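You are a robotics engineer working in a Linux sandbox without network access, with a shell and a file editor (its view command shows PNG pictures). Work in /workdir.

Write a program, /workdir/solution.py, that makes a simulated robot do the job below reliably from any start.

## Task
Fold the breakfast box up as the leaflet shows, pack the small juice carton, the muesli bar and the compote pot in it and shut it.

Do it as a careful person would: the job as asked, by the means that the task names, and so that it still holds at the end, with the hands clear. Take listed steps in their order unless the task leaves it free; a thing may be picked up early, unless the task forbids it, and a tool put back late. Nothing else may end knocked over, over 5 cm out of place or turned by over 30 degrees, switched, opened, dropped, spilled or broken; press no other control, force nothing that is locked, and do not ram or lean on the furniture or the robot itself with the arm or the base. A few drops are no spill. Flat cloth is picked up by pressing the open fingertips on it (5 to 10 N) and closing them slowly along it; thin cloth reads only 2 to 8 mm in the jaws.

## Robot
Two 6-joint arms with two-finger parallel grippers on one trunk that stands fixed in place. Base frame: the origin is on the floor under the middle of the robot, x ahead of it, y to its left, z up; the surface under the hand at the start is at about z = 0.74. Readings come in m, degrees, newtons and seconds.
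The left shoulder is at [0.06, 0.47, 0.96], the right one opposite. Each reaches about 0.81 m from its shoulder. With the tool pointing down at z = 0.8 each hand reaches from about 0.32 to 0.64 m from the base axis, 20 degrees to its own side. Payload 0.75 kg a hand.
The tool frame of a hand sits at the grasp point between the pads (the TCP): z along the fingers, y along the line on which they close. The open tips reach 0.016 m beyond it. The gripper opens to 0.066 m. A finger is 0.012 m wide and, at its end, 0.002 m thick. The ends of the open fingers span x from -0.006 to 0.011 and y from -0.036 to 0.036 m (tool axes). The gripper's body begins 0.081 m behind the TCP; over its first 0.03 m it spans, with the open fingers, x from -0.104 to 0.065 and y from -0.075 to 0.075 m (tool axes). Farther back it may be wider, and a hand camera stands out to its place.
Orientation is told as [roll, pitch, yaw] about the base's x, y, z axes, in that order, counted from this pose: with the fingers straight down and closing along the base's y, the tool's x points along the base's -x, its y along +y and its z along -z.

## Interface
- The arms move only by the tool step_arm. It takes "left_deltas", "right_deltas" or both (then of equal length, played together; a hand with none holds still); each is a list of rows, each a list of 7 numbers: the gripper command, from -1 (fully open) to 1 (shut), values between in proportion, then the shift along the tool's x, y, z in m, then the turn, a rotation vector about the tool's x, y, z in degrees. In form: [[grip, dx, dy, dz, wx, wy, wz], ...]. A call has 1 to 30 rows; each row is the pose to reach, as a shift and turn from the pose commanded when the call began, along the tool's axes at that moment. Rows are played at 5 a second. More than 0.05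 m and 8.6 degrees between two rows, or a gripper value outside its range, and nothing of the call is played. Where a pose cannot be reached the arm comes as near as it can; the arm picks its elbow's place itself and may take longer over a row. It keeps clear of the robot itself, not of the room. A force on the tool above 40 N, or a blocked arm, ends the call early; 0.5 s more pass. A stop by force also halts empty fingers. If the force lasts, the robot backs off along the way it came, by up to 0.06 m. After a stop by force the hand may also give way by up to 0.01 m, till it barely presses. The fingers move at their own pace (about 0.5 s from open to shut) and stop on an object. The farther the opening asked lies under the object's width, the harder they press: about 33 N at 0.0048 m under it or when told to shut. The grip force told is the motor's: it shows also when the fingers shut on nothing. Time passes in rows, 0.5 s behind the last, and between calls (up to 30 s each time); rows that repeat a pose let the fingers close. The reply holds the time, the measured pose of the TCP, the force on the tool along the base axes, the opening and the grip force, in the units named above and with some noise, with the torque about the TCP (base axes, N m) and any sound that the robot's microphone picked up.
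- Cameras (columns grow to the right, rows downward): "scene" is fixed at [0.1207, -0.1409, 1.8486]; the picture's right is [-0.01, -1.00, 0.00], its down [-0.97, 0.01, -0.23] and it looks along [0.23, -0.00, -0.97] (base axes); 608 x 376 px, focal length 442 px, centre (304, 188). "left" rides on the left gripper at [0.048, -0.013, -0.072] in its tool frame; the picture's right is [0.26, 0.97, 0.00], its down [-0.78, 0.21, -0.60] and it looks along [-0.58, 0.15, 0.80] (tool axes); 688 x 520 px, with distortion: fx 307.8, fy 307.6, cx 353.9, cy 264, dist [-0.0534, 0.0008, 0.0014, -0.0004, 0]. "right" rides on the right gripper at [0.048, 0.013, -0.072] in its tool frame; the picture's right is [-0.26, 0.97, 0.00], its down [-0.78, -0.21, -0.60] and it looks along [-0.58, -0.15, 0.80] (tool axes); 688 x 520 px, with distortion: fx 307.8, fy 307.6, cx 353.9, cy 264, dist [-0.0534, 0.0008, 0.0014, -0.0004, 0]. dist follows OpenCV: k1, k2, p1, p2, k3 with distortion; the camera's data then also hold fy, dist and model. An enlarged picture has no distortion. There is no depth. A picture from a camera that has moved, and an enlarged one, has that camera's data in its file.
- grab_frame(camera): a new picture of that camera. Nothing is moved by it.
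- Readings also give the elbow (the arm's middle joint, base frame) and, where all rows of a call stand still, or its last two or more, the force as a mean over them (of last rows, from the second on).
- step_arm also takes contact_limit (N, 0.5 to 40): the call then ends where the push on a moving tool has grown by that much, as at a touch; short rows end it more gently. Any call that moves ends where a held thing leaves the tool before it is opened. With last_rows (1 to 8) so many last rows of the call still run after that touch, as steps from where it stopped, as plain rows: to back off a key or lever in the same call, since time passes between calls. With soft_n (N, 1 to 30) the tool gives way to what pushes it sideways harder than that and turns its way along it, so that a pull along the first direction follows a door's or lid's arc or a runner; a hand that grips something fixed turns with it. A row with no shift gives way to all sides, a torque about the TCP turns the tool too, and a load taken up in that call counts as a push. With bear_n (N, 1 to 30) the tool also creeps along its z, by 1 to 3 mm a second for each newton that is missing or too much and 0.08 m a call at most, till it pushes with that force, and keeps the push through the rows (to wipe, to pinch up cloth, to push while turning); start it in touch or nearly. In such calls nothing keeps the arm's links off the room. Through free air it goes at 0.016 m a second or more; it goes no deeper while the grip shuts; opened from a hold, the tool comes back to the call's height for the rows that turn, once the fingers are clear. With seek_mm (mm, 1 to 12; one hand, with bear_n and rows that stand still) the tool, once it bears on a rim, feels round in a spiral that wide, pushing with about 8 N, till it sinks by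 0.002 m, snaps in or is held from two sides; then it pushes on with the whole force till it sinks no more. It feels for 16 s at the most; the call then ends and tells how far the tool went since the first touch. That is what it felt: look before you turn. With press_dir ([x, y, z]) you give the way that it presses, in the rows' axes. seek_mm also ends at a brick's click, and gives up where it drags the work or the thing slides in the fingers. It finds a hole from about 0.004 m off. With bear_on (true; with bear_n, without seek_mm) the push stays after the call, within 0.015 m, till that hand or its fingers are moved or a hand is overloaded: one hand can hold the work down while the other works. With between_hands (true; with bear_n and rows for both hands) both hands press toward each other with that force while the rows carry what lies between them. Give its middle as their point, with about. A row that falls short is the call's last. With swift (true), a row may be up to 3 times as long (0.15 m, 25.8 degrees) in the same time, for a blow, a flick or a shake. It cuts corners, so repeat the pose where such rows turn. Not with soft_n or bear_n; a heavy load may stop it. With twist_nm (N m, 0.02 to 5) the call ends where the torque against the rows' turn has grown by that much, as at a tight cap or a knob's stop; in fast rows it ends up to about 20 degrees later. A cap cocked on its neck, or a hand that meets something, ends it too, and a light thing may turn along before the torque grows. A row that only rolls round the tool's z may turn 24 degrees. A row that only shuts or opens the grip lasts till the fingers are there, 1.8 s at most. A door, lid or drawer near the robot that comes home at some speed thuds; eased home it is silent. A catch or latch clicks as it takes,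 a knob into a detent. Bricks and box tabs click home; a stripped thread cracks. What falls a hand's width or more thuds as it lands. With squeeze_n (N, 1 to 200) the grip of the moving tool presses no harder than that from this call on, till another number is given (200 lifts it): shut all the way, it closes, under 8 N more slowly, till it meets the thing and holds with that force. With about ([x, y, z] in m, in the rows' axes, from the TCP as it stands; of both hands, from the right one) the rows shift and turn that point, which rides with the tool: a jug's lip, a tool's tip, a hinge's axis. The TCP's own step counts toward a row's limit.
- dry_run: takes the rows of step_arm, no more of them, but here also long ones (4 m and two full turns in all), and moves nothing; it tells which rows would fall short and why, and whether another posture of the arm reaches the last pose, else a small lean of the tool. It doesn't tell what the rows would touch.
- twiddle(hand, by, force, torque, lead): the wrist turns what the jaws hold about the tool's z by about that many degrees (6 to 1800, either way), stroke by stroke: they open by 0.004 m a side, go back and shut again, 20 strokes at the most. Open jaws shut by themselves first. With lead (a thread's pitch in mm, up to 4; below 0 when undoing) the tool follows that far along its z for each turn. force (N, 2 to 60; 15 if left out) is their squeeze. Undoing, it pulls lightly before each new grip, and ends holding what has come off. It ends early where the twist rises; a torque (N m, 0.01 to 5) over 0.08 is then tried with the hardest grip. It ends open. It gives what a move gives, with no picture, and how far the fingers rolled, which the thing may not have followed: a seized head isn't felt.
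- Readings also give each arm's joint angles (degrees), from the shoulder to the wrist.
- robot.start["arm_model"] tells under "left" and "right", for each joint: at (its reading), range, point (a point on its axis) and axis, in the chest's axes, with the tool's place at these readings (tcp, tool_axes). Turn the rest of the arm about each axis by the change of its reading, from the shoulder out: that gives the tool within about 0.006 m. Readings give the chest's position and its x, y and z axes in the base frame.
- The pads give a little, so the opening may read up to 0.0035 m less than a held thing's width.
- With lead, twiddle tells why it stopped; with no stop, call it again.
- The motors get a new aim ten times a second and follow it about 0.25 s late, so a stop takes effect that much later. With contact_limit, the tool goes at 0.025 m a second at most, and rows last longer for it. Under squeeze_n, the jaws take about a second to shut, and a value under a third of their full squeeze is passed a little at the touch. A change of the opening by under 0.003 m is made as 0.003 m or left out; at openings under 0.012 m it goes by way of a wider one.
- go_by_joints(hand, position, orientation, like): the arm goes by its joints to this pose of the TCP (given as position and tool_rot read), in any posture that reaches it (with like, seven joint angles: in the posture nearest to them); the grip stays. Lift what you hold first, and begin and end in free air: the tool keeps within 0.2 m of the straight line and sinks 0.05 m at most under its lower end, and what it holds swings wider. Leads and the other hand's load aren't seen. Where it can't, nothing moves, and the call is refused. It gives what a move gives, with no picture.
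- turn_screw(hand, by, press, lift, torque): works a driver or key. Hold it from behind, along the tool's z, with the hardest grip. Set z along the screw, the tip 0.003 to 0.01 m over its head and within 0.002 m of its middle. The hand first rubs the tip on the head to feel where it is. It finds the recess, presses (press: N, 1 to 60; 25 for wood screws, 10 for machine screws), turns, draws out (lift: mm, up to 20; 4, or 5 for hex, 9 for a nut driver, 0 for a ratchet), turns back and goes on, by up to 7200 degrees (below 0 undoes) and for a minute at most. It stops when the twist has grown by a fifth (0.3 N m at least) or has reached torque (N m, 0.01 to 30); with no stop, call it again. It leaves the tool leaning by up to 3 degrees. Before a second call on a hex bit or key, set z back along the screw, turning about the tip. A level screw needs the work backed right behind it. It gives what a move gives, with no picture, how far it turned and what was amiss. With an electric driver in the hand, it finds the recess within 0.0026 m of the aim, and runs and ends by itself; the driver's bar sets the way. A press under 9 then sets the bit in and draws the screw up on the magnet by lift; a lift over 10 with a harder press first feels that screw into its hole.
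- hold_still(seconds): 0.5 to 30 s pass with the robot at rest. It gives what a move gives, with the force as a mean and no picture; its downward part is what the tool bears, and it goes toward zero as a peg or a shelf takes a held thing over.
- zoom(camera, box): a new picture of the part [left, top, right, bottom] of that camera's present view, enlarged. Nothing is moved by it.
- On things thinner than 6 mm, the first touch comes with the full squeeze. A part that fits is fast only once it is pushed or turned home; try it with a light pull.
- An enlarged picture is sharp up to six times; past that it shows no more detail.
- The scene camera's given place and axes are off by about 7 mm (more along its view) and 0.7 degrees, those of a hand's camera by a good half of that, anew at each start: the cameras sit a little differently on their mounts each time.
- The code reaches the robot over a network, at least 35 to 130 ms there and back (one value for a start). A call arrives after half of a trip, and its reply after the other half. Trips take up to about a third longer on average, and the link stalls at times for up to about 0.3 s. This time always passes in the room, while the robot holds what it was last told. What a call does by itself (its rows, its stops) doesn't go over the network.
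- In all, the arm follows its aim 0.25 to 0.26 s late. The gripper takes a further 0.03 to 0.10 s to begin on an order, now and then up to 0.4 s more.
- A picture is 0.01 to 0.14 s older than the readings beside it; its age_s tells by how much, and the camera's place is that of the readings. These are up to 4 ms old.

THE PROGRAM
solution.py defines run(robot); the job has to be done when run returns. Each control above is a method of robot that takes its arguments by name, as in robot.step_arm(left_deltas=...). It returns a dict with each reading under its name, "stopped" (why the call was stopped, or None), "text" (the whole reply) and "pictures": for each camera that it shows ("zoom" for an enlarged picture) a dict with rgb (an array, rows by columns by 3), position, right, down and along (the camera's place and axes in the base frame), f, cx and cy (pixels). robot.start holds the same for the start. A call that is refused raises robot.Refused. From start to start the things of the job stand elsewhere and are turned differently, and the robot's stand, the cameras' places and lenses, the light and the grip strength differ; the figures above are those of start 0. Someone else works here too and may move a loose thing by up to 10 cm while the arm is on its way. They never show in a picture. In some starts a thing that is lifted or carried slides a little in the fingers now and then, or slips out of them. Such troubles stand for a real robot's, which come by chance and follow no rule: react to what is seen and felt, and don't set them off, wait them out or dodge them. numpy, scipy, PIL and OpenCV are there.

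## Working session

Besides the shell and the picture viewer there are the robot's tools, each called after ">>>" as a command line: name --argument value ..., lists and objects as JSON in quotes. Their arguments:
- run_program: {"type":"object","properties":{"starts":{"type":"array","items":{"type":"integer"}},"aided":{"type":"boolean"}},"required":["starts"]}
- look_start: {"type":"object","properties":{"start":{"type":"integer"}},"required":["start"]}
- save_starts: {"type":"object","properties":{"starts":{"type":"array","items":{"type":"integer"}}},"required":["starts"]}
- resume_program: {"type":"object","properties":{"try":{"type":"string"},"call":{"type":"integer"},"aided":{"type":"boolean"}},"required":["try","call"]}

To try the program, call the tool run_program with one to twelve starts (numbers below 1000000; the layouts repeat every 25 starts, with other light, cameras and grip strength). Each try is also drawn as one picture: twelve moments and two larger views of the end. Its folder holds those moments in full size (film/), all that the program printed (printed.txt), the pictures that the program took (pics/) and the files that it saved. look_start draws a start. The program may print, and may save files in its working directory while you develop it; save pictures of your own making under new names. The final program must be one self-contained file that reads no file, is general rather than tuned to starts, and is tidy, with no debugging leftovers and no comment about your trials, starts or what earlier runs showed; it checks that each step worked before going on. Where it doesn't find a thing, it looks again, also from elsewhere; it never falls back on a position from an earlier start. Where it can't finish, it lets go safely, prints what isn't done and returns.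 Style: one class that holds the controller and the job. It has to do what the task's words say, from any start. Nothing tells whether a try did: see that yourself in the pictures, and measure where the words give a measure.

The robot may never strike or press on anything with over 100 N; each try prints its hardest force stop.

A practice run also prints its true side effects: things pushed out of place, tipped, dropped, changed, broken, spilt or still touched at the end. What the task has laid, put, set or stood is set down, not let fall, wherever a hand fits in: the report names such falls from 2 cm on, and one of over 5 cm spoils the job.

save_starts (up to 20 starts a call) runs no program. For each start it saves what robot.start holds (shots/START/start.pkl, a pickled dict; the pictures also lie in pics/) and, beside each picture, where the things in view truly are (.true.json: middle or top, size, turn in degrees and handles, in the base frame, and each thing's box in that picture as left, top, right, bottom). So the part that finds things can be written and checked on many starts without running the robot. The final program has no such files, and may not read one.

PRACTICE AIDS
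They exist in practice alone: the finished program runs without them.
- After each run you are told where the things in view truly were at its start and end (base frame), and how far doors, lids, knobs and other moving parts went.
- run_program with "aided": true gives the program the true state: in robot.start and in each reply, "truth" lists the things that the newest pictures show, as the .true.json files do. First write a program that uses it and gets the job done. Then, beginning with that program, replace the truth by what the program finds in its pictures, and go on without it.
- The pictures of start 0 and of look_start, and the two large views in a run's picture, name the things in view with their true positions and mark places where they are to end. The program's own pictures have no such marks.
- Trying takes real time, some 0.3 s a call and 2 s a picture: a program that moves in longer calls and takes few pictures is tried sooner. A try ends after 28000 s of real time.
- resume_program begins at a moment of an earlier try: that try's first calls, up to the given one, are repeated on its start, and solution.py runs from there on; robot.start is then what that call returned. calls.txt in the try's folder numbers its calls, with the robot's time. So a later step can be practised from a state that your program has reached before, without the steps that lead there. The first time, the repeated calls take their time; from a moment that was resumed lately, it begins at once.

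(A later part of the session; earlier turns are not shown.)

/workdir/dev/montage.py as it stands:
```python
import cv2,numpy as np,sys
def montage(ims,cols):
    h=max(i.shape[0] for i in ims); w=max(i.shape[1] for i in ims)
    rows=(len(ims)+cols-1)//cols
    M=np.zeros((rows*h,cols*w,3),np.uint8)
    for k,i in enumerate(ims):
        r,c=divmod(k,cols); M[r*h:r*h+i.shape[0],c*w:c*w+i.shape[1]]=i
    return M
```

```bash
cd /workdir; cat dev/base.py dev/ctl.py
```

```text
import time
import numpy as np
from scipy.spatial.transform import Rotation as Rot

DOWN = np.diag([-1.0, 1.0, -1.0])
def rpy_to_R(rpy): return Rot.from_euler('xyz', rpy, degrees=True).as_matrix() @ DOWN
def R_to_rpy(R): return Rot.from_matrix(R @ DOWN).as_euler('xyz', degrees=True)
def rv(v): return Rot.from_rotvec(v, degrees=True).as_matrix()
def logR(R): return Rot.from_matrix(R).as_rotvec(degrees=True)
np.set_printoptions(precision=4, suppress=True, linewidth=200)

class Bot:
    def __init__(s, robot):
        s.r = robot; s.last = robot.start
        s.cmd = {h: s.meas(h) for h in ('left', 'right')}
        s.grip = {h: 1 - 2 * min(s.last[h + '_width'] / 0.066, 1) for h in ('left', 'right')}
    def meas(s, h):
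        return np.array(s.last[h + '_position']), rpy_to_R(s.last[h + '_tool_rot'])
    def rows(s, h, poses, grips):
        p0, R0 = s.cmd[h]
        return [[float(g)] + [float(v) for v in (p - p0) @ R0] + [float(v) for v in logR(R0.T @ R)] for (p, R), g in zip(poses, grips)]
    def play(s, paths, **kw):
        n = max(len(v) for v in paths.values())
        paths = {h: v + [v[-1]] * (n - len(v)) for h, v in paths.items()}
        for i in range(0, n, 30):
            a = {h + '_deltas': s.rows(h, [x[:2] for x in v[i:i + 30]], [x[2] for x in v[i:i + 30]]) for h, v in paths.items()}
            s.last = s.r.step_arm(**a, **kw)
            for h, v in paths.items():
                s.cmd[h] = v[i:i + 30][-1][:2]; s.grip[h] = v[i:i + 30][-1][2]
            if s.last['stopped']:
                print('STOPPED', s.last['stopped'])
                for h in paths: s.cmd[h] = s.meas(h)
                break
        return s.last
    def line(s, h, p, R=None, g=None, step=0.03, ang=7.0, n=None, start=None):
        p0, R0 = start or s.cmd[h]
        p = np.array(p, float); R = R0 if R is None else R
        w = logR(R0.T @ R)
        n = n or max(1, int(np.ceil(max(np.linalg.norm(p - p0) / step, np.linalg.norm(w) / ang))))
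        g = s.grip[h] if g is None else g
        return [(p0 + (p - p0) * k / n, R0 @ rv(w * k / n), g) for k in range(1, n + 1)]
    def move(s, h, p, R=None, g=None, step=0.03, ang=7.0, hold=0, **kw):
        path = s.line(h, p, R, g, step, ang)
        return s.play({h: path + [path[-1]] * hold}, **kw)
    def report(s, h, tag=''):
        p, R = s.meas(h); pc, Rc = s.cmd[h]
        print(tag, h, 't', s.last['time'], 'p', p, 'err mm', np.round((p - pc) * 1000, 1), 'rot err', np.round(logR(R @ Rc.T), 1), 'F', s.last[h + '_wrist_force'], 'q', s.last[h + '_joint angles'], 'w', s.last[h + '_width'])

def project(c, P):
    A = np.array([c['right'], c['down'], c['along']]); q = (np.atleast_2d(P) - c['position']) @ A.T
    x, y = q[:, 0] / q[:, 2], q[:, 1] / q[:, 2]
    if c.get('dist') is not None:
        k1, k2, p1, p2, k3 = c['dist']; r = x * x + y * y; k = 1 + k1 * r + k2 * r * r + k3 * r ** 3
        x, y = x * k + 2 * p1 * x * y + p2 * (r + 2 * x * x), y * k + p1 * (r + 2 * y * y) + 2 * p2 * x * y
    return np.c_[c['f'] * x + c['cx'], c.get('fy', c['f']) * y + c['cy']]
def zoom_at(robot, c, name, P, half):
    u, v = project(c, P)[0]; H, W = c['rgb'].shape[:2]
    hw, hh = half, half * H / W
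    u = np.clip(u, hw, W - hw); v = np.clip(v, hh, H - hh)
    return robot.zoom(camera=name, box=[int(u - hw), int(v - hh), int(u + hw), int(v + hh)])

L1, L2, L3 = 0.3059, 0.300, 0.1998
SIDE = {'left': -1.0, 'right': 1.0}
CT = np.array([[0, 0, 1.0], [0, 1, 0], [-1, 0, 0]])
QLIM = np.array([[-175, 175], [-104, 70], [2, 178], [-175, 175], [-105, 126], [-175, 175.]])
def Rx(a): a = np.radians(a); c, s = np.cos(a), np.sin(a); return np.array([[1, 0, 0], [0, c, -s], [0, s, c]])
def Ry(a): a = np.radians(a); c, s = np.cos(a), np.sin(a); return np.array([[c, 0, s], [0, 1, 0], [-s, 0, c]])
def Rz(a): a = np.radians(a); c, s = np.cos(a), np.sin(a); return np.array([[c, -s, 0], [s, c, 0], [0, 0, 1]])
def shoulder(h): return np.array([0.06, -0.47 * SIDE[h], 0.96])
def fk(h, q, full=False):
    s = SIDE[h]; A = Rz(s * q[0])
    e = shoulder(h) + A @ Ry(q[1] + 11.31) @ [0, 0, L1]
    B = A @ Ry(q[1] + q[2] - 90); w = e + B[:, 0] * L2
    R = B @ Rx(s * q[3]) @ Ry(q[4]) @ Rx(s * q[5]) @ CT
    return (w + R[:, 2] * L3, R, e, w) if full else (w + R[:, 2] * L3, R)
def ik(h, p, R, near=None):
    s = SIDE[h]; w = p - R[:, 2] * L3 - shoulder(h)
    phi = np.degrees(np.arctan2(w[1], w[0])); r = np.hypot(w[0], w[1]); d = np.hypot(r, w[2])
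    if d > L1 + L2 - 1e-4 or d < 0.05: return None
    up = np.degrees(np.arctan2(w[2], r))
    a1 = np.degrees(np.arccos((L1 ** 2 + d * d - L2 ** 2) / (2 * L1 * d))); a2 = np.degrees(np.arccos((L2 ** 2 + d * d - L1 ** 2) / (2 * L2 * d)))
    q2 = 90 - up - a1 - 11.31; b = a2 - up
    M = (Rz(phi) @ Ry(b)).T @ R @ CT.T
    q5 = np.degrees(np.arccos(np.clip(M[0, 0], -1, 1))); q4 = np.degrees(np.arctan2(M[1, 0], -M[2, 0])); q6 = np.degrees(np.arctan2(M[0, 1], M[0, 2]))
    wrap = lambda a: (a + 180) % 360 - 180
    sols = [np.array([s * phi, q2, b - q2 + 90, s * wrap(q4 + k), g * q5, s * wrap(q6 + k)]) for k, g in ((0, 1), (180, -1))]
    if near is None: return sols[0]
    return min(sols, key=lambda q: np.abs(q - near).sum())
def q6(a): return np.array([a[0], a[1], a[3], a[4], a[5], a[6]])
def frame(z, y):
    z = np.array(z, float); z /= np.linalg.norm(z); y = np.array(y, float); y -= z * (y @ z); y /= np.linalg.norm(y)
    return np.c_[np.cross(y, z), y, z]
def angles(r):
    return {t['name'][14:].replace('left ', 'L').replace('right ', 'R'): round(t['now']) for t in r.get('truth', []) if 'now' in t and abs(t['now']) > 0.5}
def thing(r, name):
    return next((t for t in r['truth'] if t['name'] == name), None)
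def jac(h, q, tip=np.zeros(3)):
    p, R, e, w = fk(h, q, True); s = SIDE[h]; S = shoulder(h); A = Rz(s * q[0]); B = A @ Ry(q[1] + q[2] - 90); p = p + R @ tip
    ax = [np.array([0, 0, s]), A[:, 1], A[:, 1], s * B[:, 0], (B @ Rx(s * q[3]))[:, 1], s * R[:, 2]]
    return np.array([np.r_[np.cross(a, p - c), a] for a, c in zip(ax, [S, S, e, w, w, w])]).T
import pickle, os
from vis import *
from scipy.optimize import least_squares
HANDS = ('left', 'right')
LAG = np.array([0.12, 0.73, 0.42, 0.19, 0.24, 0.16])
STIFF = np.array([86, 190, 190, 30, 80, 8.0])
TIP = np.array([0.003, 0.0, 0.016])
def sag(h, q):
    p, R, e, w = fk(h, q, True); S = shoulder(h); u = Rz(SIDE[h] * q[0])[:, 0]
    ms = [(0.8, (S + 2 * e) / 3), (0.35, (e + w) / 2), (0.4, 0.2 * e + 0.8 * w), (0.8, w + 0.088 * R[:, 2] - 0.017 * R[:, 0])]
    return np.array([0, 1.42 * sum(m * (c - S) @ u for m, c in ms), 1.2 * sum(m * (c - e) @ u for m, c in ms[1:]), 0, 0, 0])
def grip_for(w): return float(np.clip(1 - 2 * w / 0.066, -1, 1))

class Ctl:
    def __init__(s, robot):
        s.r = robot; s.last = robot.start; s.calls = 0
        s.off = {h: np.zeros(6) for h in HANDS}; s.mount = {}; s.shots = []
        s.cmd = {}; s.goal = {}; s.dirn = {h: np.zeros(6) for h in HANDS}; s.grip = {h: -1.0 for h in HANDS}
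        s.truth = {}
        for h in HANDS:
            if h + '_position' not in s.last: continue
            q = s.q_read(h); s.cmd[h] = fk(h, q - sag(h, q) * 0.5); s.goal[h] = q
            if h in robot.start.get('pictures', {}):
                p, R = fk(h, q); v = View(robot.start['pictures'][h]); s.mount[h] = (R.T @ (v.pos - p), R.T @ v.R)
        s.mount0 = dict(s.mount)
    def call(s, name, **kw):
        r = getattr(s.r, name)(**kw); s.calls += 1
        if 'left_position' in r: s.last = r
        for t in r.get('truth', []): s.truth[t['name']] = t
        return r
    def save(s, tag):
        d = {k: v for k, v in s.__dict__.items() if k not in ('r', 'shots')}; d['last'] = {k: v for k, v in s.last.items() if k != 'pictures'}
        pickle.dump(d, open(f'{tag}.ck', 'wb')); print('CHECKPOINT', tag, 'call', s.calls)
    def load(s, path):
        import glob
        s.__dict__.update(pickle.load(open(glob.glob(f'/workdir/runs/{path}.ck')[0], 'rb')))
    def q_read(s, h):
        q = q6(s.last[h + '_joint angles']); r = ik(h, np.array(s.last[h + '_position']), rpy_to_R(s.last[h + '_tool_rot']), q)
        return q if r is None or np.abs(r - q).max() > 0.5 else r
    def pose(s, h):
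        q = s.q_read(h); p, R = fk(h, q + s.off[h]); return p + R @ TIP, R
    def aim(s, h):
        p, R = fk(h, s.goal[h] + s.off[h]); return p + R @ TIP, R
    def force(s, h): return np.array(s.last[h + '_wrist_force'])
    def solve(s, h, tip, R, near):
        q = ik(h, tip - R @ TIP, R, near + s.off[h])
        if q is None: raise RuntimeError(f'{h} out of reach {tip}')
        q = q - s.off[h]
        if (q < QLIM[:, 0]).any() or (q > QLIM[:, 1]).any(): raise RuntimeError(f'{h} joint limit {q}')
        return q
    def guard(s, h, tip, R, g):
        from geo import hand_parts
        for n, V in hand_parts((1 - g) * 0.033).items():
            P = (V - TIP) @ R.T + tip
            if n not in ('f+', 'f-') and P[:, 2].min() < 0.744: raise RuntimeError(f'{h} {n} hits table {P[:, 2].min():.3f} at {s.toB(tip).round()}')
            if ((P[:, 0] < 0.18) & (P[:, 2] < 0.85)).any(): raise RuntimeError(f'{h} {n} hits plate at {s.toB(tip).round()}')
    def line(s, h, tip, R=None, g=None, step=0.03, ang=7.0, n=None, start=None):
        p0, R0 = start[:2] if start else s.aim(h)
        tip = np.array(tip, float); R = R0 if R is None else R; w = logR(R0.T @ R)
        n = n or max(1, int(np.ceil(max(np.linalg.norm(tip - p0) / step, np.linalg.norm(w) / ang))))
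        g = (start[2] if start else s.grip[h]) if g is None else g
        return [(p0 + (tip - p0) * k / n, R0 @ rv(w * k / n), g) for k in range(1, n + 1)]
    def via(s, h, pts, **kw):
        path = []
        for w in pts: path += s.line(h, *w, start=path[-1] if path else None, **kw)
        return path
    def play(s, paths, push=None, way=None, **kw):
        n = max(len(v) for v in paths.values()); plan = {}
        for h, v in paths.items():
            q, d, out = s.goal[h], s.dirn[h], []; qm = s.q_read(h)
            for k, (tip, R, g) in enumerate(v + [v[-1]] * (n - len(v))):
                s.guard(h, tip, R, g); q1 = s.solve(h, tip, R, q); dq = q1 - (q if k or np.abs(qm - q).max() > 1.5 else qm)
                d = np.clip(np.where(dq * d < 0, 0, d) + dq / (0.5 * LAG + 0.05), -1, 1)
                q = q1; give = 0
                if push and h in push:
                    F = np.array(push[h], float); F = F if F.ndim == 1 else F[min(k, len(F) - 1)]
                    give = np.degrees(jac(h, q, TIP)[:3].T @ F / STIFF)
                if way and h in way:
                    u = np.array(way[h], float); u = u if u.ndim == 1 else u[min(k, len(u) - 1)]
                    if u.any(): d = np.clip(np.degrees(np.linalg.solve(jac(h, q, TIP), np.r_[u / np.linalg.norm(u), 0, 0, 0])) * 0.005 / (0.5 * LAG + 0.05), -1, 1)
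                out.append((fk(h, q - sag(h, q) + LAG * d + give), g, q, d))
            plan[h] = out
        # rows that are too long are halved
        k = 0
        while k < n:
            far = False
            for h, v in plan.items():
                a = v[k - 1][0] if k else s.cmd[h]; b = v[k][0]
                far |= np.linalg.norm(a[0] - b[0]) > 0.048 or np.linalg.norm(logR(a[1].T @ b[1])) > 8.4
            if far:
                for h, v in plan.items():
                    a = v[k - 1][0] if k else s.cmd[h]; b = v[k][0]
                    v.insert(k, (((a[0] + b[0]) / 2, a[1] @ rv(logR(a[1].T @ b[1]) / 2)),) + v[k][1:])
                n += 1
            else: k += 1
        for i in range(0, n, 30):
            a = {}
            for h, v in plan.items():
                p0, R0 = s.cmd[h]
                a[h + '_deltas'] = [[float(g)] + ((p - p0) @ R0).tolist() + logR(R0.T @ R).tolist() for (p, R), g, _, _ in v[i:i + 30]]
            r = s.call('step_arm', **a, **kw); why = r['stopped']
            for h, v in plan.items():
                v = v[i:i + 30]
                if not why: s.cmd[h], s.grip[h], s.goal[h], s.dirn[h] = v[-1]; continue
                q = s.q_read(h); p, R = fk(h, q)
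                row = min(int(why.split('row ')[1].split()[0].strip(':,')), len(v)) - 1 if 'row ' in why else len(v) - 1
                if 'on the row' in why:
                    pts = [s.cmd[h]] + [x[0] for x in v[:row + 1]]; best = None
                    for A, B in list(zip(pts[:-1], pts[1:]))[-1:]:
                        e = B[0] - A[0]; t = np.clip((p - A[0]) @ e / max(e @ e, 1e-12), 0, 1)
                        s.cmd[h] = (A[0] + t * e, A[1] @ rv(logR(A[1].T @ B[1]) * t))
                else: s.cmd[h] = (p, R)
                s.grip[h] = v[row][1]; s.goal[h] = q; s.dirn[h] = np.zeros(6)
            if why:
                if 'as much as was asked' not in why: print('STOPPED', why)
                return why
            if 'short' in r['text']: raise RuntimeError(str([l for l in r['text'].split('\n') if 'short' in l]))
    def move(s, h, tip, R=None, g=None, step=0.03, ang=7.0, hold=0, push=None, way=None, **kw):
        path = s.line(h, tip, R, g, step, ang); return s.play({h: path + [path[-1]] * hold}, push=None if push is None else {h: push}, way=None if way is None else {h: way}, **kw)
    def sync(s, h):
        """Makes the commanded pose known."""
        p, R = s.cmd[h]; rpy = np.round(R_to_rpy(R), 3)
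        s.call('go_by_joints', hand=h, position=p.tolist(), orientation=rpy.tolist(), like=s.last[h + '_joint angles']); s.cmd[h] = (p, rpy_to_R(rpy))
    def report(s, h, tag=''):
        p, R = s.pose(h); pc, Rc = s.aim(h)
        print(tag, h[0], 'tipB', np.round(s.toB(p), 1), 'err', np.round((p - pc) @ s.B * 1000, 1), 'rot', np.round(logR(R @ Rc.T), 1), 'F', np.round(s.force(h) @ s.B), 'w', s.last[h + '_width'])
    def W(s, x, y, z): return s.C + s.B @ np.array([x, y, z]) / 1000
    def toB(s, p): return (p - s.C) @ s.B * 1000
    def cam_pose(s, h, q, off=None, mount=None):
        p, R = fk(h, q + (s.off[h] if off is None else off)); pc, Rc = mount or s.mount[h]
        return p + R @ pc, R @ Rc
    def look(s, h):
        v = View(s.call('grab_frame', camera=h)['pictures'][h])
        if h != 'scene':
            v.q = s.q_read(h); v.hand = h; v.pos, v.R = s.cam_pose(h, v.q)
            v.mask = finger_mask(v, s.mount[h][1], s.mount[h][0], s.last[h + '_width'], grow=14)
        return v
    def calib_shot(s, h):
        v = s.look(h); best = None
        for radii in ((12, 6, 3, 3), (40, 24, 12, 6, 3, 3), (70, 40, 24, 12, 6, 3, 3)):
            f = fit_flat(v, v.R.T @ s.B, v.R.T @ (s.C - v.pos), v.mask, radii)
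            if f and (best is None or f['n'] > best['n']): best = f
            if f and f['n'] > 0.85 * f['seen']: break
        f = best
        if f and f['n'] > 60 and f['n'] > 0.65 * f['seen']: s.shots.append((h, v.q, f)); s.calib_fit()
        else: print('bad shot', h, f and (f['n'], f['seen']))
    def calib_fit(s, verbose=False):
        def parts(x):
            off = {h: x[12 * i:12 * i + 6] for i, h in enumerate(HANDS)}
            mount = {h: (s.mount0[h][0] + x[12 * i + 6:12 * i + 9] / 1000, rv(x[12 * i + 9:12 * i + 12]) @ s.mount0[h][1]) for i, h in enumerate(HANDS)}
            return off, mount, np.array([x[24], x[25], 740]) / 1000, Rz(x[26])
        Ls = [np.linalg.cholesky(np.linalg.inv(np.linalg.inv(f['H']) + np.diag([0.0004 ** 2] * 3 + [0.0015 ** 2] * 3))).T for _, _, f in s.shots]
        def resid(x):
            off, mount, C, B = parts(x); o = []
            for (h, q, f), L in zip(s.shots, Ls):
                pc, Rc = s.cam_pose(h, q, off[h], mount[h]); Rb, tb = Rc.T @ B, Rc.T @ (C - pc); D = Rb @ f['R'].T
                o.append(L @ np.r_[D @ (f['c0'] - f['t']) + tb - f['c0'], np.radians(logR(D))])
            return np.r_[np.ravel(o), x[:24] / np.tile([1.2, 0.8, 0.8, 3, 1.5, 3, 4, 4, 4, 0.35, 0.35, 0.35], 2), (x[24:] - s.guess) / [15, 15, 2]]
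        if not hasattr(s, 'x'): s.guess = np.r_[s.C[:2] * 1000, np.degrees(np.arctan2(s.B[1, 0], s.B[0, 0]))]; s.x = np.r_[np.zeros(24), s.guess]
        r = least_squares(resid, s.x, loss='soft_l1', f_scale=2); s.x = r.x; s.off, s.mount, s.C, s.B = parts(r.x)
        if verbose: print('calib', r.x.round(1), 'res', np.abs(r.fun[:-27]).reshape(-1, 6).max(1).round(1))
    def calibrate(s):
        park = {'left': [0.33, 0.36, 0.98], 'right': [0.33, -0.42, 0.98]}
        s.play({h: s.line(h, park[h], DOWN) for h in HANDS})
        for h in HANDS: s.sync(h)
        for h in HANDS:
            sd = SIDE[h]
            for x, y, z, roll, pitch, yaw in [(0.38, 0.14, 0.89, 10, 0, 0), (0.36, 0.16, 0.85, 40, -10, -20), (0.33, 0.08, 0.85, 25, -15, 30), (0.36, 0.10, 0.86, 5, 5, 90), (0.40, 0.02, 0.85, 40, -15, 70), (0.42, 0.1, 0.84, 20, 10, 0)]:
                s.move(h, [x, s.C[1] - sd * y, z], Rx(sd * roll) @ Ry(pitch) @ Rz(sd * yaw) @ DOWN, hold=1); s.calib_shot(h)
            s.move(h, park[h], DOWN)
        s.calib_fit(True)
    def ang(s):
        return {n[14:].replace('left ', 'L').replace('right ', 'R'): round(t["now"], 1) for n, t in s.truth.items() if 'now' in t and abs(t['now']) > 0.5}
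    def peek(s, tag, cams=('scene',)):
        s.truth = {}
        for c in cams: s.call('grab_frame', camera=c)
        t = s.truth.get('breakfast box')
        print(tag, s.ang(), t and (np.round(s.toB(np.array(t['centre']))).tolist(), t['yaw'], t['tilt']))
```

```bash
cd /workdir; cat dev/ops.py dev/geo.py
```

```text
from ctl import *
from geo import tool, clear, render
from montage import montage
Z = np.array([0, 0, 1.0]); OTHER = {'left': 'right', 'right': 'left'}
SHORT = {'front wall': 'front', 'back wall': 'back', 'lid': 'lid', 'tuck flap': 'tuck'}
for a, b in (('left', 'L'), ('right', 'R')):
    SHORT.update({f'{a} front ear': b + 'fear', f'{a} back ear': b + 'bear', f'{a} lid wing': b + 'wing', f'{a} outer wall': b + 'out', f'{a} wall top': b + 'top', f'{a} inner wall': b + 'in'})
class Ops(Ctl):
    known = {}
    def call(s, name, **kw):
        r = super().call(name, **kw)
        if not s.known: s.known = {}; s.frames = []
        for t in r.get('truth', []):
            if 'now' in t: s.known[SHORT[t['name'][14:]]] = t['now']
        if r.get('sound'): print('SOUND', r['sound'])
        return r
    def A(s): return {k: round(v) for k, v in s.known.items() if abs(v) > 0.9}
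    def see(s):
        """Truth of all parts."""
        s.truth = {}
        c = s.call('grab_frame', camera='scene')['pictures']['scene']
        for h in HANDS:
            if len(s.truth) < 21: s.call('grab_frame', camera=h)
        for P in ((0, 200, 100), (160, 0, 30), (-160, 0, 30)):
            if len(s.truth) < 21:
                r = zoom_at(s.r, c, 'scene', s.W(*P), 60); s.calls += 1
                for t in r['truth']:
                    s.truth[t['name']] = t
                    if 'now' in t: s.known[SHORT[t['name'][14:]]] = t['now']
    def locate(s):
        s.see(); F = panel_frames(s.known); a, b = [], []
        t = s.truth['breakfast box']; C = np.r_[t['centre'][:2], 0.74]; yaw = t['yaw']
        for n, t in s.truth.items():
            if 'now' in t:
                k = SHORT[n[14:]]; R, p = F[k]; V = PANELS[k][3]; a.append((R @ ((V.min(0) + V.max(0)) / 2) + p)[:2]); b.append(t['centre'][:2])
        a, b = np.array(a), np.array(b)
        f = lambda x: np.r_[(a @ Rz(x[2])[:2, :2].T + x[:2] - b).ravel() / 0.001, (x[:2] - C[:2]) / 0.0004, (x[2] - yaw) / 0.4]
        x = least_squares(f, np.r_[C[:2], yaw], loss='soft_l1').x; s.C = np.r_[x[:2], 0.74]; s.B = Rz(x[2])
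        print('box', x.round(4), 'tilt', s.truth['breakfast box']['tilt'], s.A())
    def snap(s, tag, hands=HANDS, az=-35, el=25):
        H = {h: s.pose(h) + (s.last[h + '_width'],) for h in HANDS}
        print(tag, *[f"{h[0]}{s.toB(H[h][0]).round().astype(int)}F{(s.force(h) @ s.B).round().astype(int)}" for h in hands], s.A())
        s.frames.append(render(s.C, s.B, s.known, H, az=az, el=el, text=str(tag), size=(330, 270), scale=640)); cv2.imwrite('/workdir/dev/a.png', montage(s.frames[-12:], 4))
    def save(s, tag):
        f, s.frames = s.frames, []; super().save(tag); s.frames = f
    def P(s, h, X, Y, z): return s.W(SIDE[h] * X, Y, z)
    def V(s, h, X, Y, z): return s.B @ [SIDE[h] * X, Y, z]
    def T(s, h, az, pitch, roll=0): return tool(h, s.B, az, pitch, roll)
    def path(s, h, pts, **kw):
        """pts: (X, Y, z[, az, pitch, roll[, opening mm]]) in the hand's own half of the box frame."""
        return s.via(h, [(s.P(h, *w[:3]), s.T(h, *w[3:6]) if len(w) > 3 else None, grip_for(w[6] / 1000) if len(w) > 6 else None) for w in pts], **kw)
    def go(s, h, *pts, step=0.03, ang=7.0, hold=0, push=None, way=None, **kw):
        p = s.path(h, pts, step=step, ang=ang)
        return s.play({h: p + p[-1:] * hold}, push=None if push is None else {h: push}, way=None if way is None else {h: way}, **kw)
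    def arc(s, h, tip, R, g=None, height=0.87):
        """Up, over by the joints, and down."""
        p0, R0 = s.aim(h); g = s.grip[h] if g is None else g
        path = s.line(h, np.r_[p0[:2], height]) if p0[2] < height - 0.002 else []
        a = s.solve(h, *(path[-1][:2] if path else (p0, R0)), s.goal[h]); top = np.r_[tip[:2], max(height, tip[2])]
        b = ik(h, top - R @ TIP, R)
        if b is None: raise RuntimeError(f'{h} out of reach {top}')
        b = b - s.off[h]; n = int(np.abs((b - a) / [4, 4, 5, 6, 6, 7]).max()) + 1
        for k in range(1, n + 1):
            p, Rk = fk(h, a + (b - a) * k / n + s.off[h]); p = p + Rk @ TIP; p[2] = max(p[2], height); path.append((p, Rk, g))
        if top[2] > tip[2]: path += s.line(h, tip, R, g, start=path[-1])
        return path
    def fly(s, h, X, Y, z, az, pitch, roll=0, w=None, height=0.87):
        return s.play({h: s.arc(h, s.P(h, X, Y, z), s.T(h, az, pitch, roll), None if w is None else grip_for(w / 1000), height)})
    def press(s, h, X, Y, force=14):
        s.go(h, (X, Y, 8), step=0.015); s.go(h, (X, Y, 2), push=[0, 0, -force], way=-Z)
    def rise(s, h, dz=0.03): s.move(h, s.pose(h)[0] + [0, 0, dz], step=0.015)
    def flick(s, h, X, Y, L, top=36, turn=0.5):
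        n = s.V(h, 1, 0, 0); ax = np.cross(n, Z); R0 = s.T(h, 0, 90, -90); c = n @ R0 * -0.002; S, D, N = 9, 4, 5
        P = lambda x, y, z, R=R0: s.P(h, x, y, z) - R @ c
        def tip(): p, R = s.pose(h); return s.toB(p + R @ c) * [SIDE[h], 1, 1]
        s.move(h, P(X + 6, Y, 7), R0, g=1, step=0.015)
        s.move(h, P(X + 5, Y, 1), push=[0, 0, -3], way=-Z); t0 = tip(); z0 = t0[2]
        s.play({h: [(P(X - 2, Y, z0), R0, 1)] * 2}, push={h: [-S / 2 * n - D * Z, -S * n - D * Z]}, way={h: -n}); t1 = tip(); x1, y1 = t1[:2]
        path, F = [], []
        for th in np.linspace(0, top, 7):
            t = np.radians(th); R = rv(turn * th * ax) @ R0
            path.append((P(x1 - L * (1 - np.cos(t)), y1, z0 + L * np.sin(t), R), R, 1)); F.append(-N * (n * np.cos(t) + Z * np.sin(t)) - (2 * Z if th == 0 else 0))
        s.play({h: path}, push={h: F}, way={h: [-n, [0, 0, 0]]}); a = s.A(); t2 = tip()
        s.move(h, P(X + 14, Y, t2[2] + 4), R0); print('flick', t0.round(1), t1.round(1), t2.round(1), a, '->', s.A())
    def carry(s, h, name, to, yaw_to):
        t = s.truth[name]; c = np.array(t['centre']); best = None
        for yaw in ([t['yaw'], t['yaw'] + 180] if 'pot' not in name else np.arange(0, 360, 10)):
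            for tilt in (0, -15, 15, -30, 30, -40, 40):
                R = Rz(yaw) @ Ry(tilt) @ DOWN; q = ik(h, c + [0, 0, 0.06], R)
                if q is None or q[2] < 25 or abs(q[5]) > 140: continue
                cost = abs(tilt) + abs(q[5]) * 0.1 + abs(q[3]) * 0.2
                if best is None or cost < best[0]: best = (cost, R, yaw, tilt)
        _, R, yaw, tilt = best; z = 0.749 if 'bar' not in name else 0.745
        tip = np.r_[c[:2], z] + R[:, 2] * [1, 1, 0] * 0.012
        s.play({h: s.arc(h, tip + [0, 0, 0.05], R, -1)}); s.move(h, tip, step=0.015); s.move(h, tip, g=1, hold=4, squeeze_n=8)
        print('grip', name, tilt, s.last[h + '_width'], s.last[h + '_grasp_force'])
        R2 = min((Rz(yaw_to + k) @ Ry(tilt) @ DOWN for k in (0, 180)), key=lambda R: abs(ik(h, np.r_[to, z], R)[5]))
        tip2 = np.r_[to, z] + R2[:, 2] * [1, 1, 0] * 0.012
        s.play({h: s.arc(h, tip2 + [0, 0, 0.015], R2, height=0.83)}); s.move(h, tip2, step=0.008); s.move(h, tip2, g=-1, hold=2); s.rise(h, 0.08)
    def drag(s, h, X, Y, C, yaw, pitch=75):
        """Both open tips press on the blank and take it to (C, yaw)."""
        s.fly(h, X, Y, 30, 0, pitch, 0, 66); s.press(h, X, Y); p0, R0 = s.pose(h); R0 = s.aim(h)[1]
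        y0 = np.degrees(np.arctan2(s.B[1, 0], s.B[0, 0])); d = (yaw - y0 + 180) % 360 - 180; C = np.r_[C, 0.74]
        n = int(max(np.linalg.norm(C - s.C) / 0.012, abs(d) / 4)) + 1; Rm = s.pose(h)[1]
        path = [(s.C + (C - s.C) * k / n + Rz(d * k / n) @ (p0 - s.C), Rz(d * k / n) @ R0, -1) for k in range(1, n + 1)]
        u = path[-1][0] - path[-2][0] if n > 1 else path[0][0] - p0; u /= np.linalg.norm(u)
        s.play({h: path}, push={h: 4 * u - 11 * Z}); p, R, _ = path[-1]; pa, Ra = p, R
        for _ in range(3):
            e = (p - s.pose(h)[0]) * [1, 1, 0]; w = logR(Rz(d) @ Rm @ s.pose(h)[1].T)[2]; print('drag err', (e * 1000).round(1), round(w, 1))
            if np.linalg.norm(e) < 0.003 and abs(w) < 1: break
            pa = pa + e; Ra = Rz(w) @ Ra; s.move(h, pa, Ra, push=4 * u - 11 * Z)
        s.move(h, s.pose(h)[0], R, push=-3 * Z, way=Z)
        s.rise(h); s.C, s.B = C, Rz(yaw)
    def on_panel(s, h, name, ang, X, Y, beta, flip=1, dz=0):
        """Tool in the panel's plane, coming from the own side's +X turned by beta toward +Y."""
        sd = SIDE[h]; Rp, tp = panel_frames(ang)[name]; b = np.radians(beta)
        d = np.array([sd * np.cos(b), np.sin(b), 0]); x = flip * np.array([-sd * np.sin(b), np.cos(b), 0])
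        return s.C + s.B @ (Rp @ np.array([sd * X, Y, dz]) / 1000 + tp), s.B @ Rp @ np.c_[x, np.cross(-d, x), -d]
    def pry(s, h, edge, n, top=32, F=13, Rv=None):
        ax = np.cross(n, Z); Rv = s.T(h, 0, 90, -90) if Rv is None else Rv
        R0 = rv(-2 * ax) @ Rv; mid = edge - n * 0.029; e = n @ Rv
        s.play({h: s.arc(h, mid + Z * 0.015, R0, -1, height=0.80)})
        s.move(h, mid + Z * 0.006); s.move(h, mid + Z * 0.0025, push=-F * Z, way=-Z); f0 = s.force(h)[2]
        s.move(h, mid + Z * 0.0025, g=grip_for(0.05), hold=2, push=-F * Z, way=-Z, squeeze_n=200); w = s.last[h + '_width']; gf = s.last[h + '_grasp_force']
        p, R = s.pose(h); Bt = p - R @ e * (w / 2 + 0.001); path = []
        for th in np.arange(4, top + 1, 4):
            Q = rv(th * ax); tip = Bt + Q @ (p - Bt)
            try: s.solve(h, tip, Q @ R0, s.goal[h])
            except RuntimeError: break
            path.append((tip, Q @ R0, grip_for(0.05)))
        s.play({h: path}, push={h: -F * Z}); a = s.A(); w1 = s.last[h + '_width']; g1 = s.last[h + '_grasp_force']
        s.move(h, s.aim(h)[0], g=-1, hold=1); s.move(h, s.pose(h)[0] + n * 0.004 + Z * 0.03)
        print('pry', f0, w, gf, 'to', len(path) * 4, w1, g1, a, '->', s.A())
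    def pt(s, h, name, ang, X, Y, dz=0):
        Rp, tp = panel_frames(ang)[name]; return s.C + s.B @ (Rp @ np.array([SIDE[h] * X, Y, dz]) / 1000 + tp)
    def low(s, R, w=0.0):
        """How far the fingertips' lowest corner lies under the TIP."""
        return 0.0057 * abs(R[2, 0]) + (w / 2 + 0.002) * abs(R[2, 1])
    def hold(s, h, X, Y, az=30, pitch=60, roll=0, force=15):
        R = s.T(h, az, pitch, roll); p = s.P(h, X, Y, 2.5) + Z * s.low(R)
        s.play({h: s.arc(h, p + Z * 0.03, R, 1, height=0.83)}); s.move(h, p + Z * 0.006, step=0.015); s.move(h, p, push=-force * Z, way=-Z)
    def state(s, tag, hands=HANDS):
        s.see(); t = s.truth['breakfast box']; s.snap(tag, hands)
        print('     box off', s.toB(np.array(t['centre'])).round().tolist(), round(t['yaw'] - np.degrees(np.arctan2(s.B[1, 0], s.B[0, 0]))), t['tilt'])
    def wall(s, wall, to, yaw):
        h, g = 'right', 'left'; sy = 1 if wall == 'back' else -1; ear = 'Rbear' if sy > 0 else 'Rfear'
        def at(w, e, be, dz=0): return s.on_panel(h, ear, {wall: w, ear: e}, 132, sy * 93, sy * be, sy, dz)
        p, R = at(0, 42, 8); N = s.V(h, -0.67, 0, 0.74)
        s.play({h: s.arc(h, s.P(h, 168, sy * 90, 5) + N * 0.012, R, grip_for(0.024), height=0.79)})
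        s.hold(g, 0, 0, 0, 60, 0) if sy > 0 else s.hold(g, 0, -5, 10, 62, 90)
        s.play({h: s.via(h, [(s.P(h, 148, sy * 90, 5) + N * 0.012,), (p + N * 0.012,)], step=0.01)}); s.move(h, p, g=1, hold=3, squeeze_n=10)
        s.play({h: s.via(h, [at(*k) for k in ((15, 40, 16), (30, 35, 25), (45, 28, 33), (60, 22, 40), (80, 14, 43))], step=0.01, ang=5)}); s.state('80', [h])
        s.move(h, s.aim(h)[0], g=1, hold=1, squeeze_n=200)
        s.move(g, s.pose(g)[0] + Z * 0.01); s.go(g, (40, -5, 70), (200, -5, 110))
        s.C, s.B = np.r_[to, 0.74], Rz(yaw); s.move(h, *at(80, 14, 43), step=0.015)
        arc = [(95, 5, 43), (110, -3, 43), (125, -11, 43), (138, -18, 43), (148, -24, 43)]
        s.play({h: s.via(h, [at(*k) for k in arc], step=0.01, ang=5)}); s.state('148', [h])
        s.play({h: s.via(h, [at(*k) for k in ((135, -17, 43), (120, -12, 43), (105, -8, 43), (88, -8, 43))], step=0.01, ang=5)}); s.state('88', [h])
        p, R = s.aim(h); s.move(h, p, g=grip_for(0.024), hold=2); s.move(h, p - R[:, 2] * 0.05); s.move(h, p - R[:, 2] * 0.05 + s.V(h, 0.05, 0, 0.02))
    def grab_front(s, h, X=40, pitch=62):
        w = s.known['front']; R = s.T(h, 0, pitch, 0); y0 = -58.5 - 42 * np.cos(np.radians(w))
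        s.play({h: s.arc(h, s.P(h, X + 20, y0, 75), R, grip_for(0.04), height=0.83)})
        s.go(h, (X, y0, 33), step=0.015); s.move(h, s.P(h, X, -58.5, 33), g=1, hold=3, squeeze_n=200); s.move(h, s.P(h, X, -58.5, 32.5), push=-6 * Z, way=-Z)
    def let_go(s, h, w=0.04, back=0.055):
        p, R = s.pose(h); R = s.aim(h)[1]; s.move(h, p, g=grip_for(w), hold=2); s.move(h, p - R[:, 2] * back)
    def ear(s, h, sy, z=41, a=26, gap=50):
        w = s.known['back' if sy > 0 else 'front']; R = s.T(h, 0, 20, 180) if sy > 0 else s.T(h, 0, 42, 0); lean = z / np.tan(np.radians(w))
        def at(u, v, gap, lean): return s.P(h, 103.5 + u, sy * (58.5 + lean - v + gap / 2), z), R, grip_for(gap / 1000)
        s.play({h: s.arc(h, *at(85, -16, 20, lean), height=0.83)}); s.play({h: s.via(h, [at(a + 4, -16, 20, lean)], step=0.02)})
        pts = [at(a * np.cos(e) + 1.5 * np.sin(e), a * np.sin(e) - 2 * np.cos(e), min(gap, 20 + 30 * e), lean * (1 - 0.5 * min(e / 1.2, 1))) for e in np.radians(np.arange(0, 136, 15))]
        s.play({h: s.via(h, pts, step=0.01)}); s.state('swept', [h])
        s.play({h: s.via(h, [at(-20, 14, 30, lean * 0.4), at(-22, 8, 14, lean * 0.2), at(-23, 1.5, 0, 0)], step=0.01)}, squeeze_n=200); s.move(h, s.aim(h)[0], hold=2); s.state('squeezed', [h]); print(s.last[h + '_width'])
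        s.play({h: s.via(h, [at(-22, 14, 24, 0), at(-12, 26, 46, 0), at(5, 30, gap, 0), at(70, 30, gap, 0)], step=0.015)})
    def side_at(s, h, ang, c, pitch, gap, finger, off=0.0):
        """finger: +1 the outer (lower) one, -1 the inner one; its tip lies on the inner wall's outside."""
        k = h[0].upper(); R = rv(8 * s.B[:, 0]) @ s.T(h, 0, pitch, 90); e = R[:, 1] * np.sign(R[:, 1] @ s.V(h, 1, 0, -1))
        p = s.pt(h, k + 'in', dict(zip((k + 'out', k + 'top', k + 'in'), ang)), 168.6 + c, -6, -1.5 - off)
        return p - finger * e * gap / 2000, R, grip_for(gap / 1000)
    def raise_side(s, h):
        R = s.T(h, 0, 42, 90); N = s.V(h, -0.67, 0, 0.74); g = grip_for(0.04)
        s.play({h: s.arc(h, s.P(h, 236, -6, 5) + N * 0.02, R, g, height=0.80)}); s.move(h, s.P(h, 215, -6, 5) + N * 0.02, step=0.01); s.state('under', [h])
        for ang, c in (((12, 3, 17), 40), ((25, 6, 18), 36), ((45, 12, 20), 35), ((70, 22, 26), 35), ((82, 32, 33), 35), ((89, 45, 45), 35)):
            s.move(h, *s.side_at(h, ang, c, 42, 40, 1), step=0.01); s.state(ang, [h])
        s.play({h: s.via(h, [s.side_at(h, a, 35, 42, 40, 1, o) for a, o in (((80, 32, 33), 0), ((65, 25, 25), 0), ((45, 20, 20), 10))], step=0.015)}); s.move(h, s.aim(h)[0] + s.V(h, 0.05, 0, 0.02))
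    def roll_side(s, h):
        k = h[0].upper(); a0 = [s.known[k + n] for n in ('out', 'top', 'in')]
        s.move(h, *s.side_at(h, a0, 42, 55, 30, -1, 25)); s.move(h, *s.side_at(h, a0, 42, 55, 30, -1, 3)); s.state('at', [h])
        for ang, pitch, gap in (((70, 28, 28), 62, 50), ((84, 38, 38), 75, 66), ((90, 48, 48), 88, 66), ((91, 60, 60), 90, 66), ((91, 70, 70), 90, 60), ((90, 78, 78), 90, 40)):
            s.move(h, *s.side_at(h, ang, 42, pitch, gap, -1), step=0.01); s.state(ang, [h])
        R = s.aim(h)[1]; s.move(h, s.P(h, 100, -6, 18), R, g=grip_for(0.016)); s.move(h, s.P(h, 103.2, -6, 18), R, g=1, hold=3, squeeze_n=200); s.state('squeezed', [h]); print(s.last[h + '_width'], s.last['text'][-200:])
        s.move(h, s.aim(h)[0], g=grip_for(0.03), hold=2); s.state('open', [h])
"""Clearance checks and a plain renderer (dev only)."""
from vis import *
from scipy.spatial import ConvexHull, cKDTree
TIP = np.array([0.003, 0.0, 0.016])
def _box(x0, x1, y0, y1, s0, s1): return np.array([[x, y, 16 - s] for x in (x0, x1) for y in (y0, y1) for s in (s0, s1)]) / 1000
def hand_parts(width):
    P = {}
    for s, n in ((1, 'f+'), (-1, 'f-')):
        rings = [(0, -3, 8.5, 2), (54, -29, 17.5, 24), (68, -37, 25, 25), (92, -28, 24, 25)]
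        for a, b, t in ((0, 1, ''), (1, 3, 'b')):
            P[n + t] = np.array([[x, s * (width * 500 + y), 16 - z] for z, x0, x1, th in rings[a:b + 1] for x in (x0, x1) for y in (0, th)]) / 1000
    P['rail'] = _box(-20, 20, -75, 75, 92, 120); P['cam'] = _box(25, 65, -26, 26, 88, 115); P['d405'] = _box(-104, -55, -22, 22, 100, 145)
    P['mount'] = _box(-60, -20, -15, 15, 115, 150); P['body'] = _box(-30, 30, -35, 35, 120, 215)
    return P
def surface(V, step=0.005):
    H = ConvexHull(V); out = []
    for t in H.simplices:
        a, b, c = V[t]; n = int(max(np.linalg.norm(a - b), np.linalg.norm(a - c), np.linalg.norm(b - c)) / step) + 1
        u, v = np.meshgrid(np.linspace(0, 1, n + 1), np.linspace(0, 1, n + 1)); m = u + v <= 1.0001
        out.append(a + u[m, None] * (b - a) + v[m, None] * (c - a))
    out = np.vstack(out); return out[np.unique(np.round(out / step * 2), axis=0, return_index=True)[1]]
_cache = {}
def cloud(width):
    k = round(width, 3)
    if k not in _cache: _cache[k] = {n: surface(V, 0.003 if n[0] == 'f' else 0.006) for n, V in hand_parts(width).items()}
    return _cache[k]
def poly_dist(q, poly):
    a = poly[:, :2]; b = np.roll(a, -1, 0); e = b - a; d = q[:, None, :2] - a
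    t = np.clip((d * e).sum(2) / (e * e).sum(1), 0, 1); r = np.linalg.norm(d - t[..., None] * e, axis=2).min(1)
    cr = e[:, 0] * d[..., 1] - e[:, 1] * d[..., 0]; r[(cr >= 0).all(1) | (cr <= 0).all(1)] = 0
    return np.hypot(r, q[:, 2]) - T / 2
def clear(C, B, ang, hands, lim=12):
    """hands: {h: (tip, R, width)} -> {text: mm}"""
    F = panel_frames(ang); out = {}; W = {}
    for h, (tip, R, w) in hands.items():
        W[h] = []
        for n, P in cloud(w).items():
            P = (P - TIP) @ R.T + tip; W[h].append(P); nm = h[0] + '.' + n
            if n not in ('f+', 'f-'): out[nm + '|table'] = P[:, 2].min() - 0.74
            out[nm + '|plate'] = np.hypot(np.maximum(P[:, 0] - 0.172, 0), np.maximum(np.abs(P[:, 2] - 0.815) - 0.02, 0)).min()
            out[nm + '|leaf'] = (0.56 + 0.4 * (P[:, 2] - 0.74) - P[:, 0]).min()
            Pb = (P - C) @ B
            for pn, (Rp, tp) in F.items():
                q = (Pb - tp) @ Rp
                if np.abs(q[:, 2]).min() < 0.02: out[nm + '|' + pn] = poly_dist(q[np.abs(q[:, 2]) < 0.02], PANELS[pn][3]).min()
        q = ik(h, tip - R @ TIP, R)
        if q is None: out[h + ' REACH'] = -1
        elif (q < QLIM[:, 0] + 5).any() or (q > QLIM[:, 1] - 5).any() or q[2] < 15 or abs(q[4]) < 10: out[h + ' LIM ' + str(q.round())] = -1
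    if len(W) == 2: out['hands'] = cKDTree(np.vstack(W['left'])).query(np.vstack(W['right'])[::3])[0].min() - 0.02
    return {k: round(v * 1000) for k, v in out.items() if v * 1000 < lim}
def render(C, B, ang, hands, az=-60, el=25, size=(420, 330), scale=750, extra=(), text=''):
    """Orthographic z-buffer view; az: where the eye is, in the box frame (-90 = robot)."""
    a, e = np.radians([az, el]); back = B @ [np.cos(a) * np.cos(e), np.sin(a) * np.cos(e), np.sin(e)]; right = B @ [-np.sin(a), np.cos(a), 0]; up = np.cross(back, right)
    M = np.array([right, -up, back]); O = C + [0, 0, 0.08]; faces = []
    for n, (Rp, tp) in panel_frames(ang).items(): faces.append(((PANELS[n][3] @ Rp.T + tp) @ B.T + C, (150, 200, 225)))
    solids = [(V, (120, 120, 120)) for V in extra]
    for h, (tip, R, w) in hands.items(): solids += [((V - TIP) @ R.T + tip, (230, 140, 90) if h == 'left' else (110, 110, 230)) for V in hand_parts(w).values()]
    for V, col in solids: faces += [(V[t], col) for t in ConvexHull(V).simplices]
    im = np.full((size[1], size[0], 3), 60, np.uint8); zb = np.full(size[::-1], -9.0); ids = np.zeros(size[::-1]); yy, xx = np.mgrid[:size[1], :size[0]]
    for i, (V, col) in enumerate(faces):
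        Q = (V - O) @ M.T * scale + [size[0] / 2, size[1] / 2, 0]; n = np.cross(Q - Q.mean(0), np.roll(Q, -1, 0) - Q.mean(0)).sum(0); n /= np.linalg.norm(n) + 1e-12
        if abs(n[2]) < 1e-3: continue
        m = np.zeros(size[::-1], np.uint8); cv2.fillPoly(m, [(Q[:, :2] * 16).round().astype(np.int32)], 1, shift=4)
        z = np.clip((n @ Q[0] - n[0] * xx - n[1] * yy) / n[2], Q[:, 2].min(), Q[:, 2].max()) / scale; m = (m > 0) & (z > zb); zb[m] = z[m]; ids[m] = i + 1 if i < 17 else 0
        im[m] = np.array(col) * (0.45 + 0.55 * abs(n @ [0.3, -0.6, 0.74]))
    im[(ids != np.roll(ids, 1, 0)) | (ids != np.roll(ids, 1, 1))] = 0
    cv2.putText(im, text, (3, 14), 0, 0.45, (0, 255, 255), 1); return im
def tool(h, B, az, pitch, roll=0):
    """The tool comes from its own side (az > 0: from the front) at this elevation; roll 0: camera on top, 90: camera to the back."""
    R = Rz(-az) @ Ry(-pitch) @ np.array([[0, 0, -1], [0, 1, 0], [1, 0, 0.]]) @ Rz(roll)
    if h == 'left': R = np.diag([-1, 1, 1.]) @ R @ np.diag([1, -1, 1.])
    return B @ R
```

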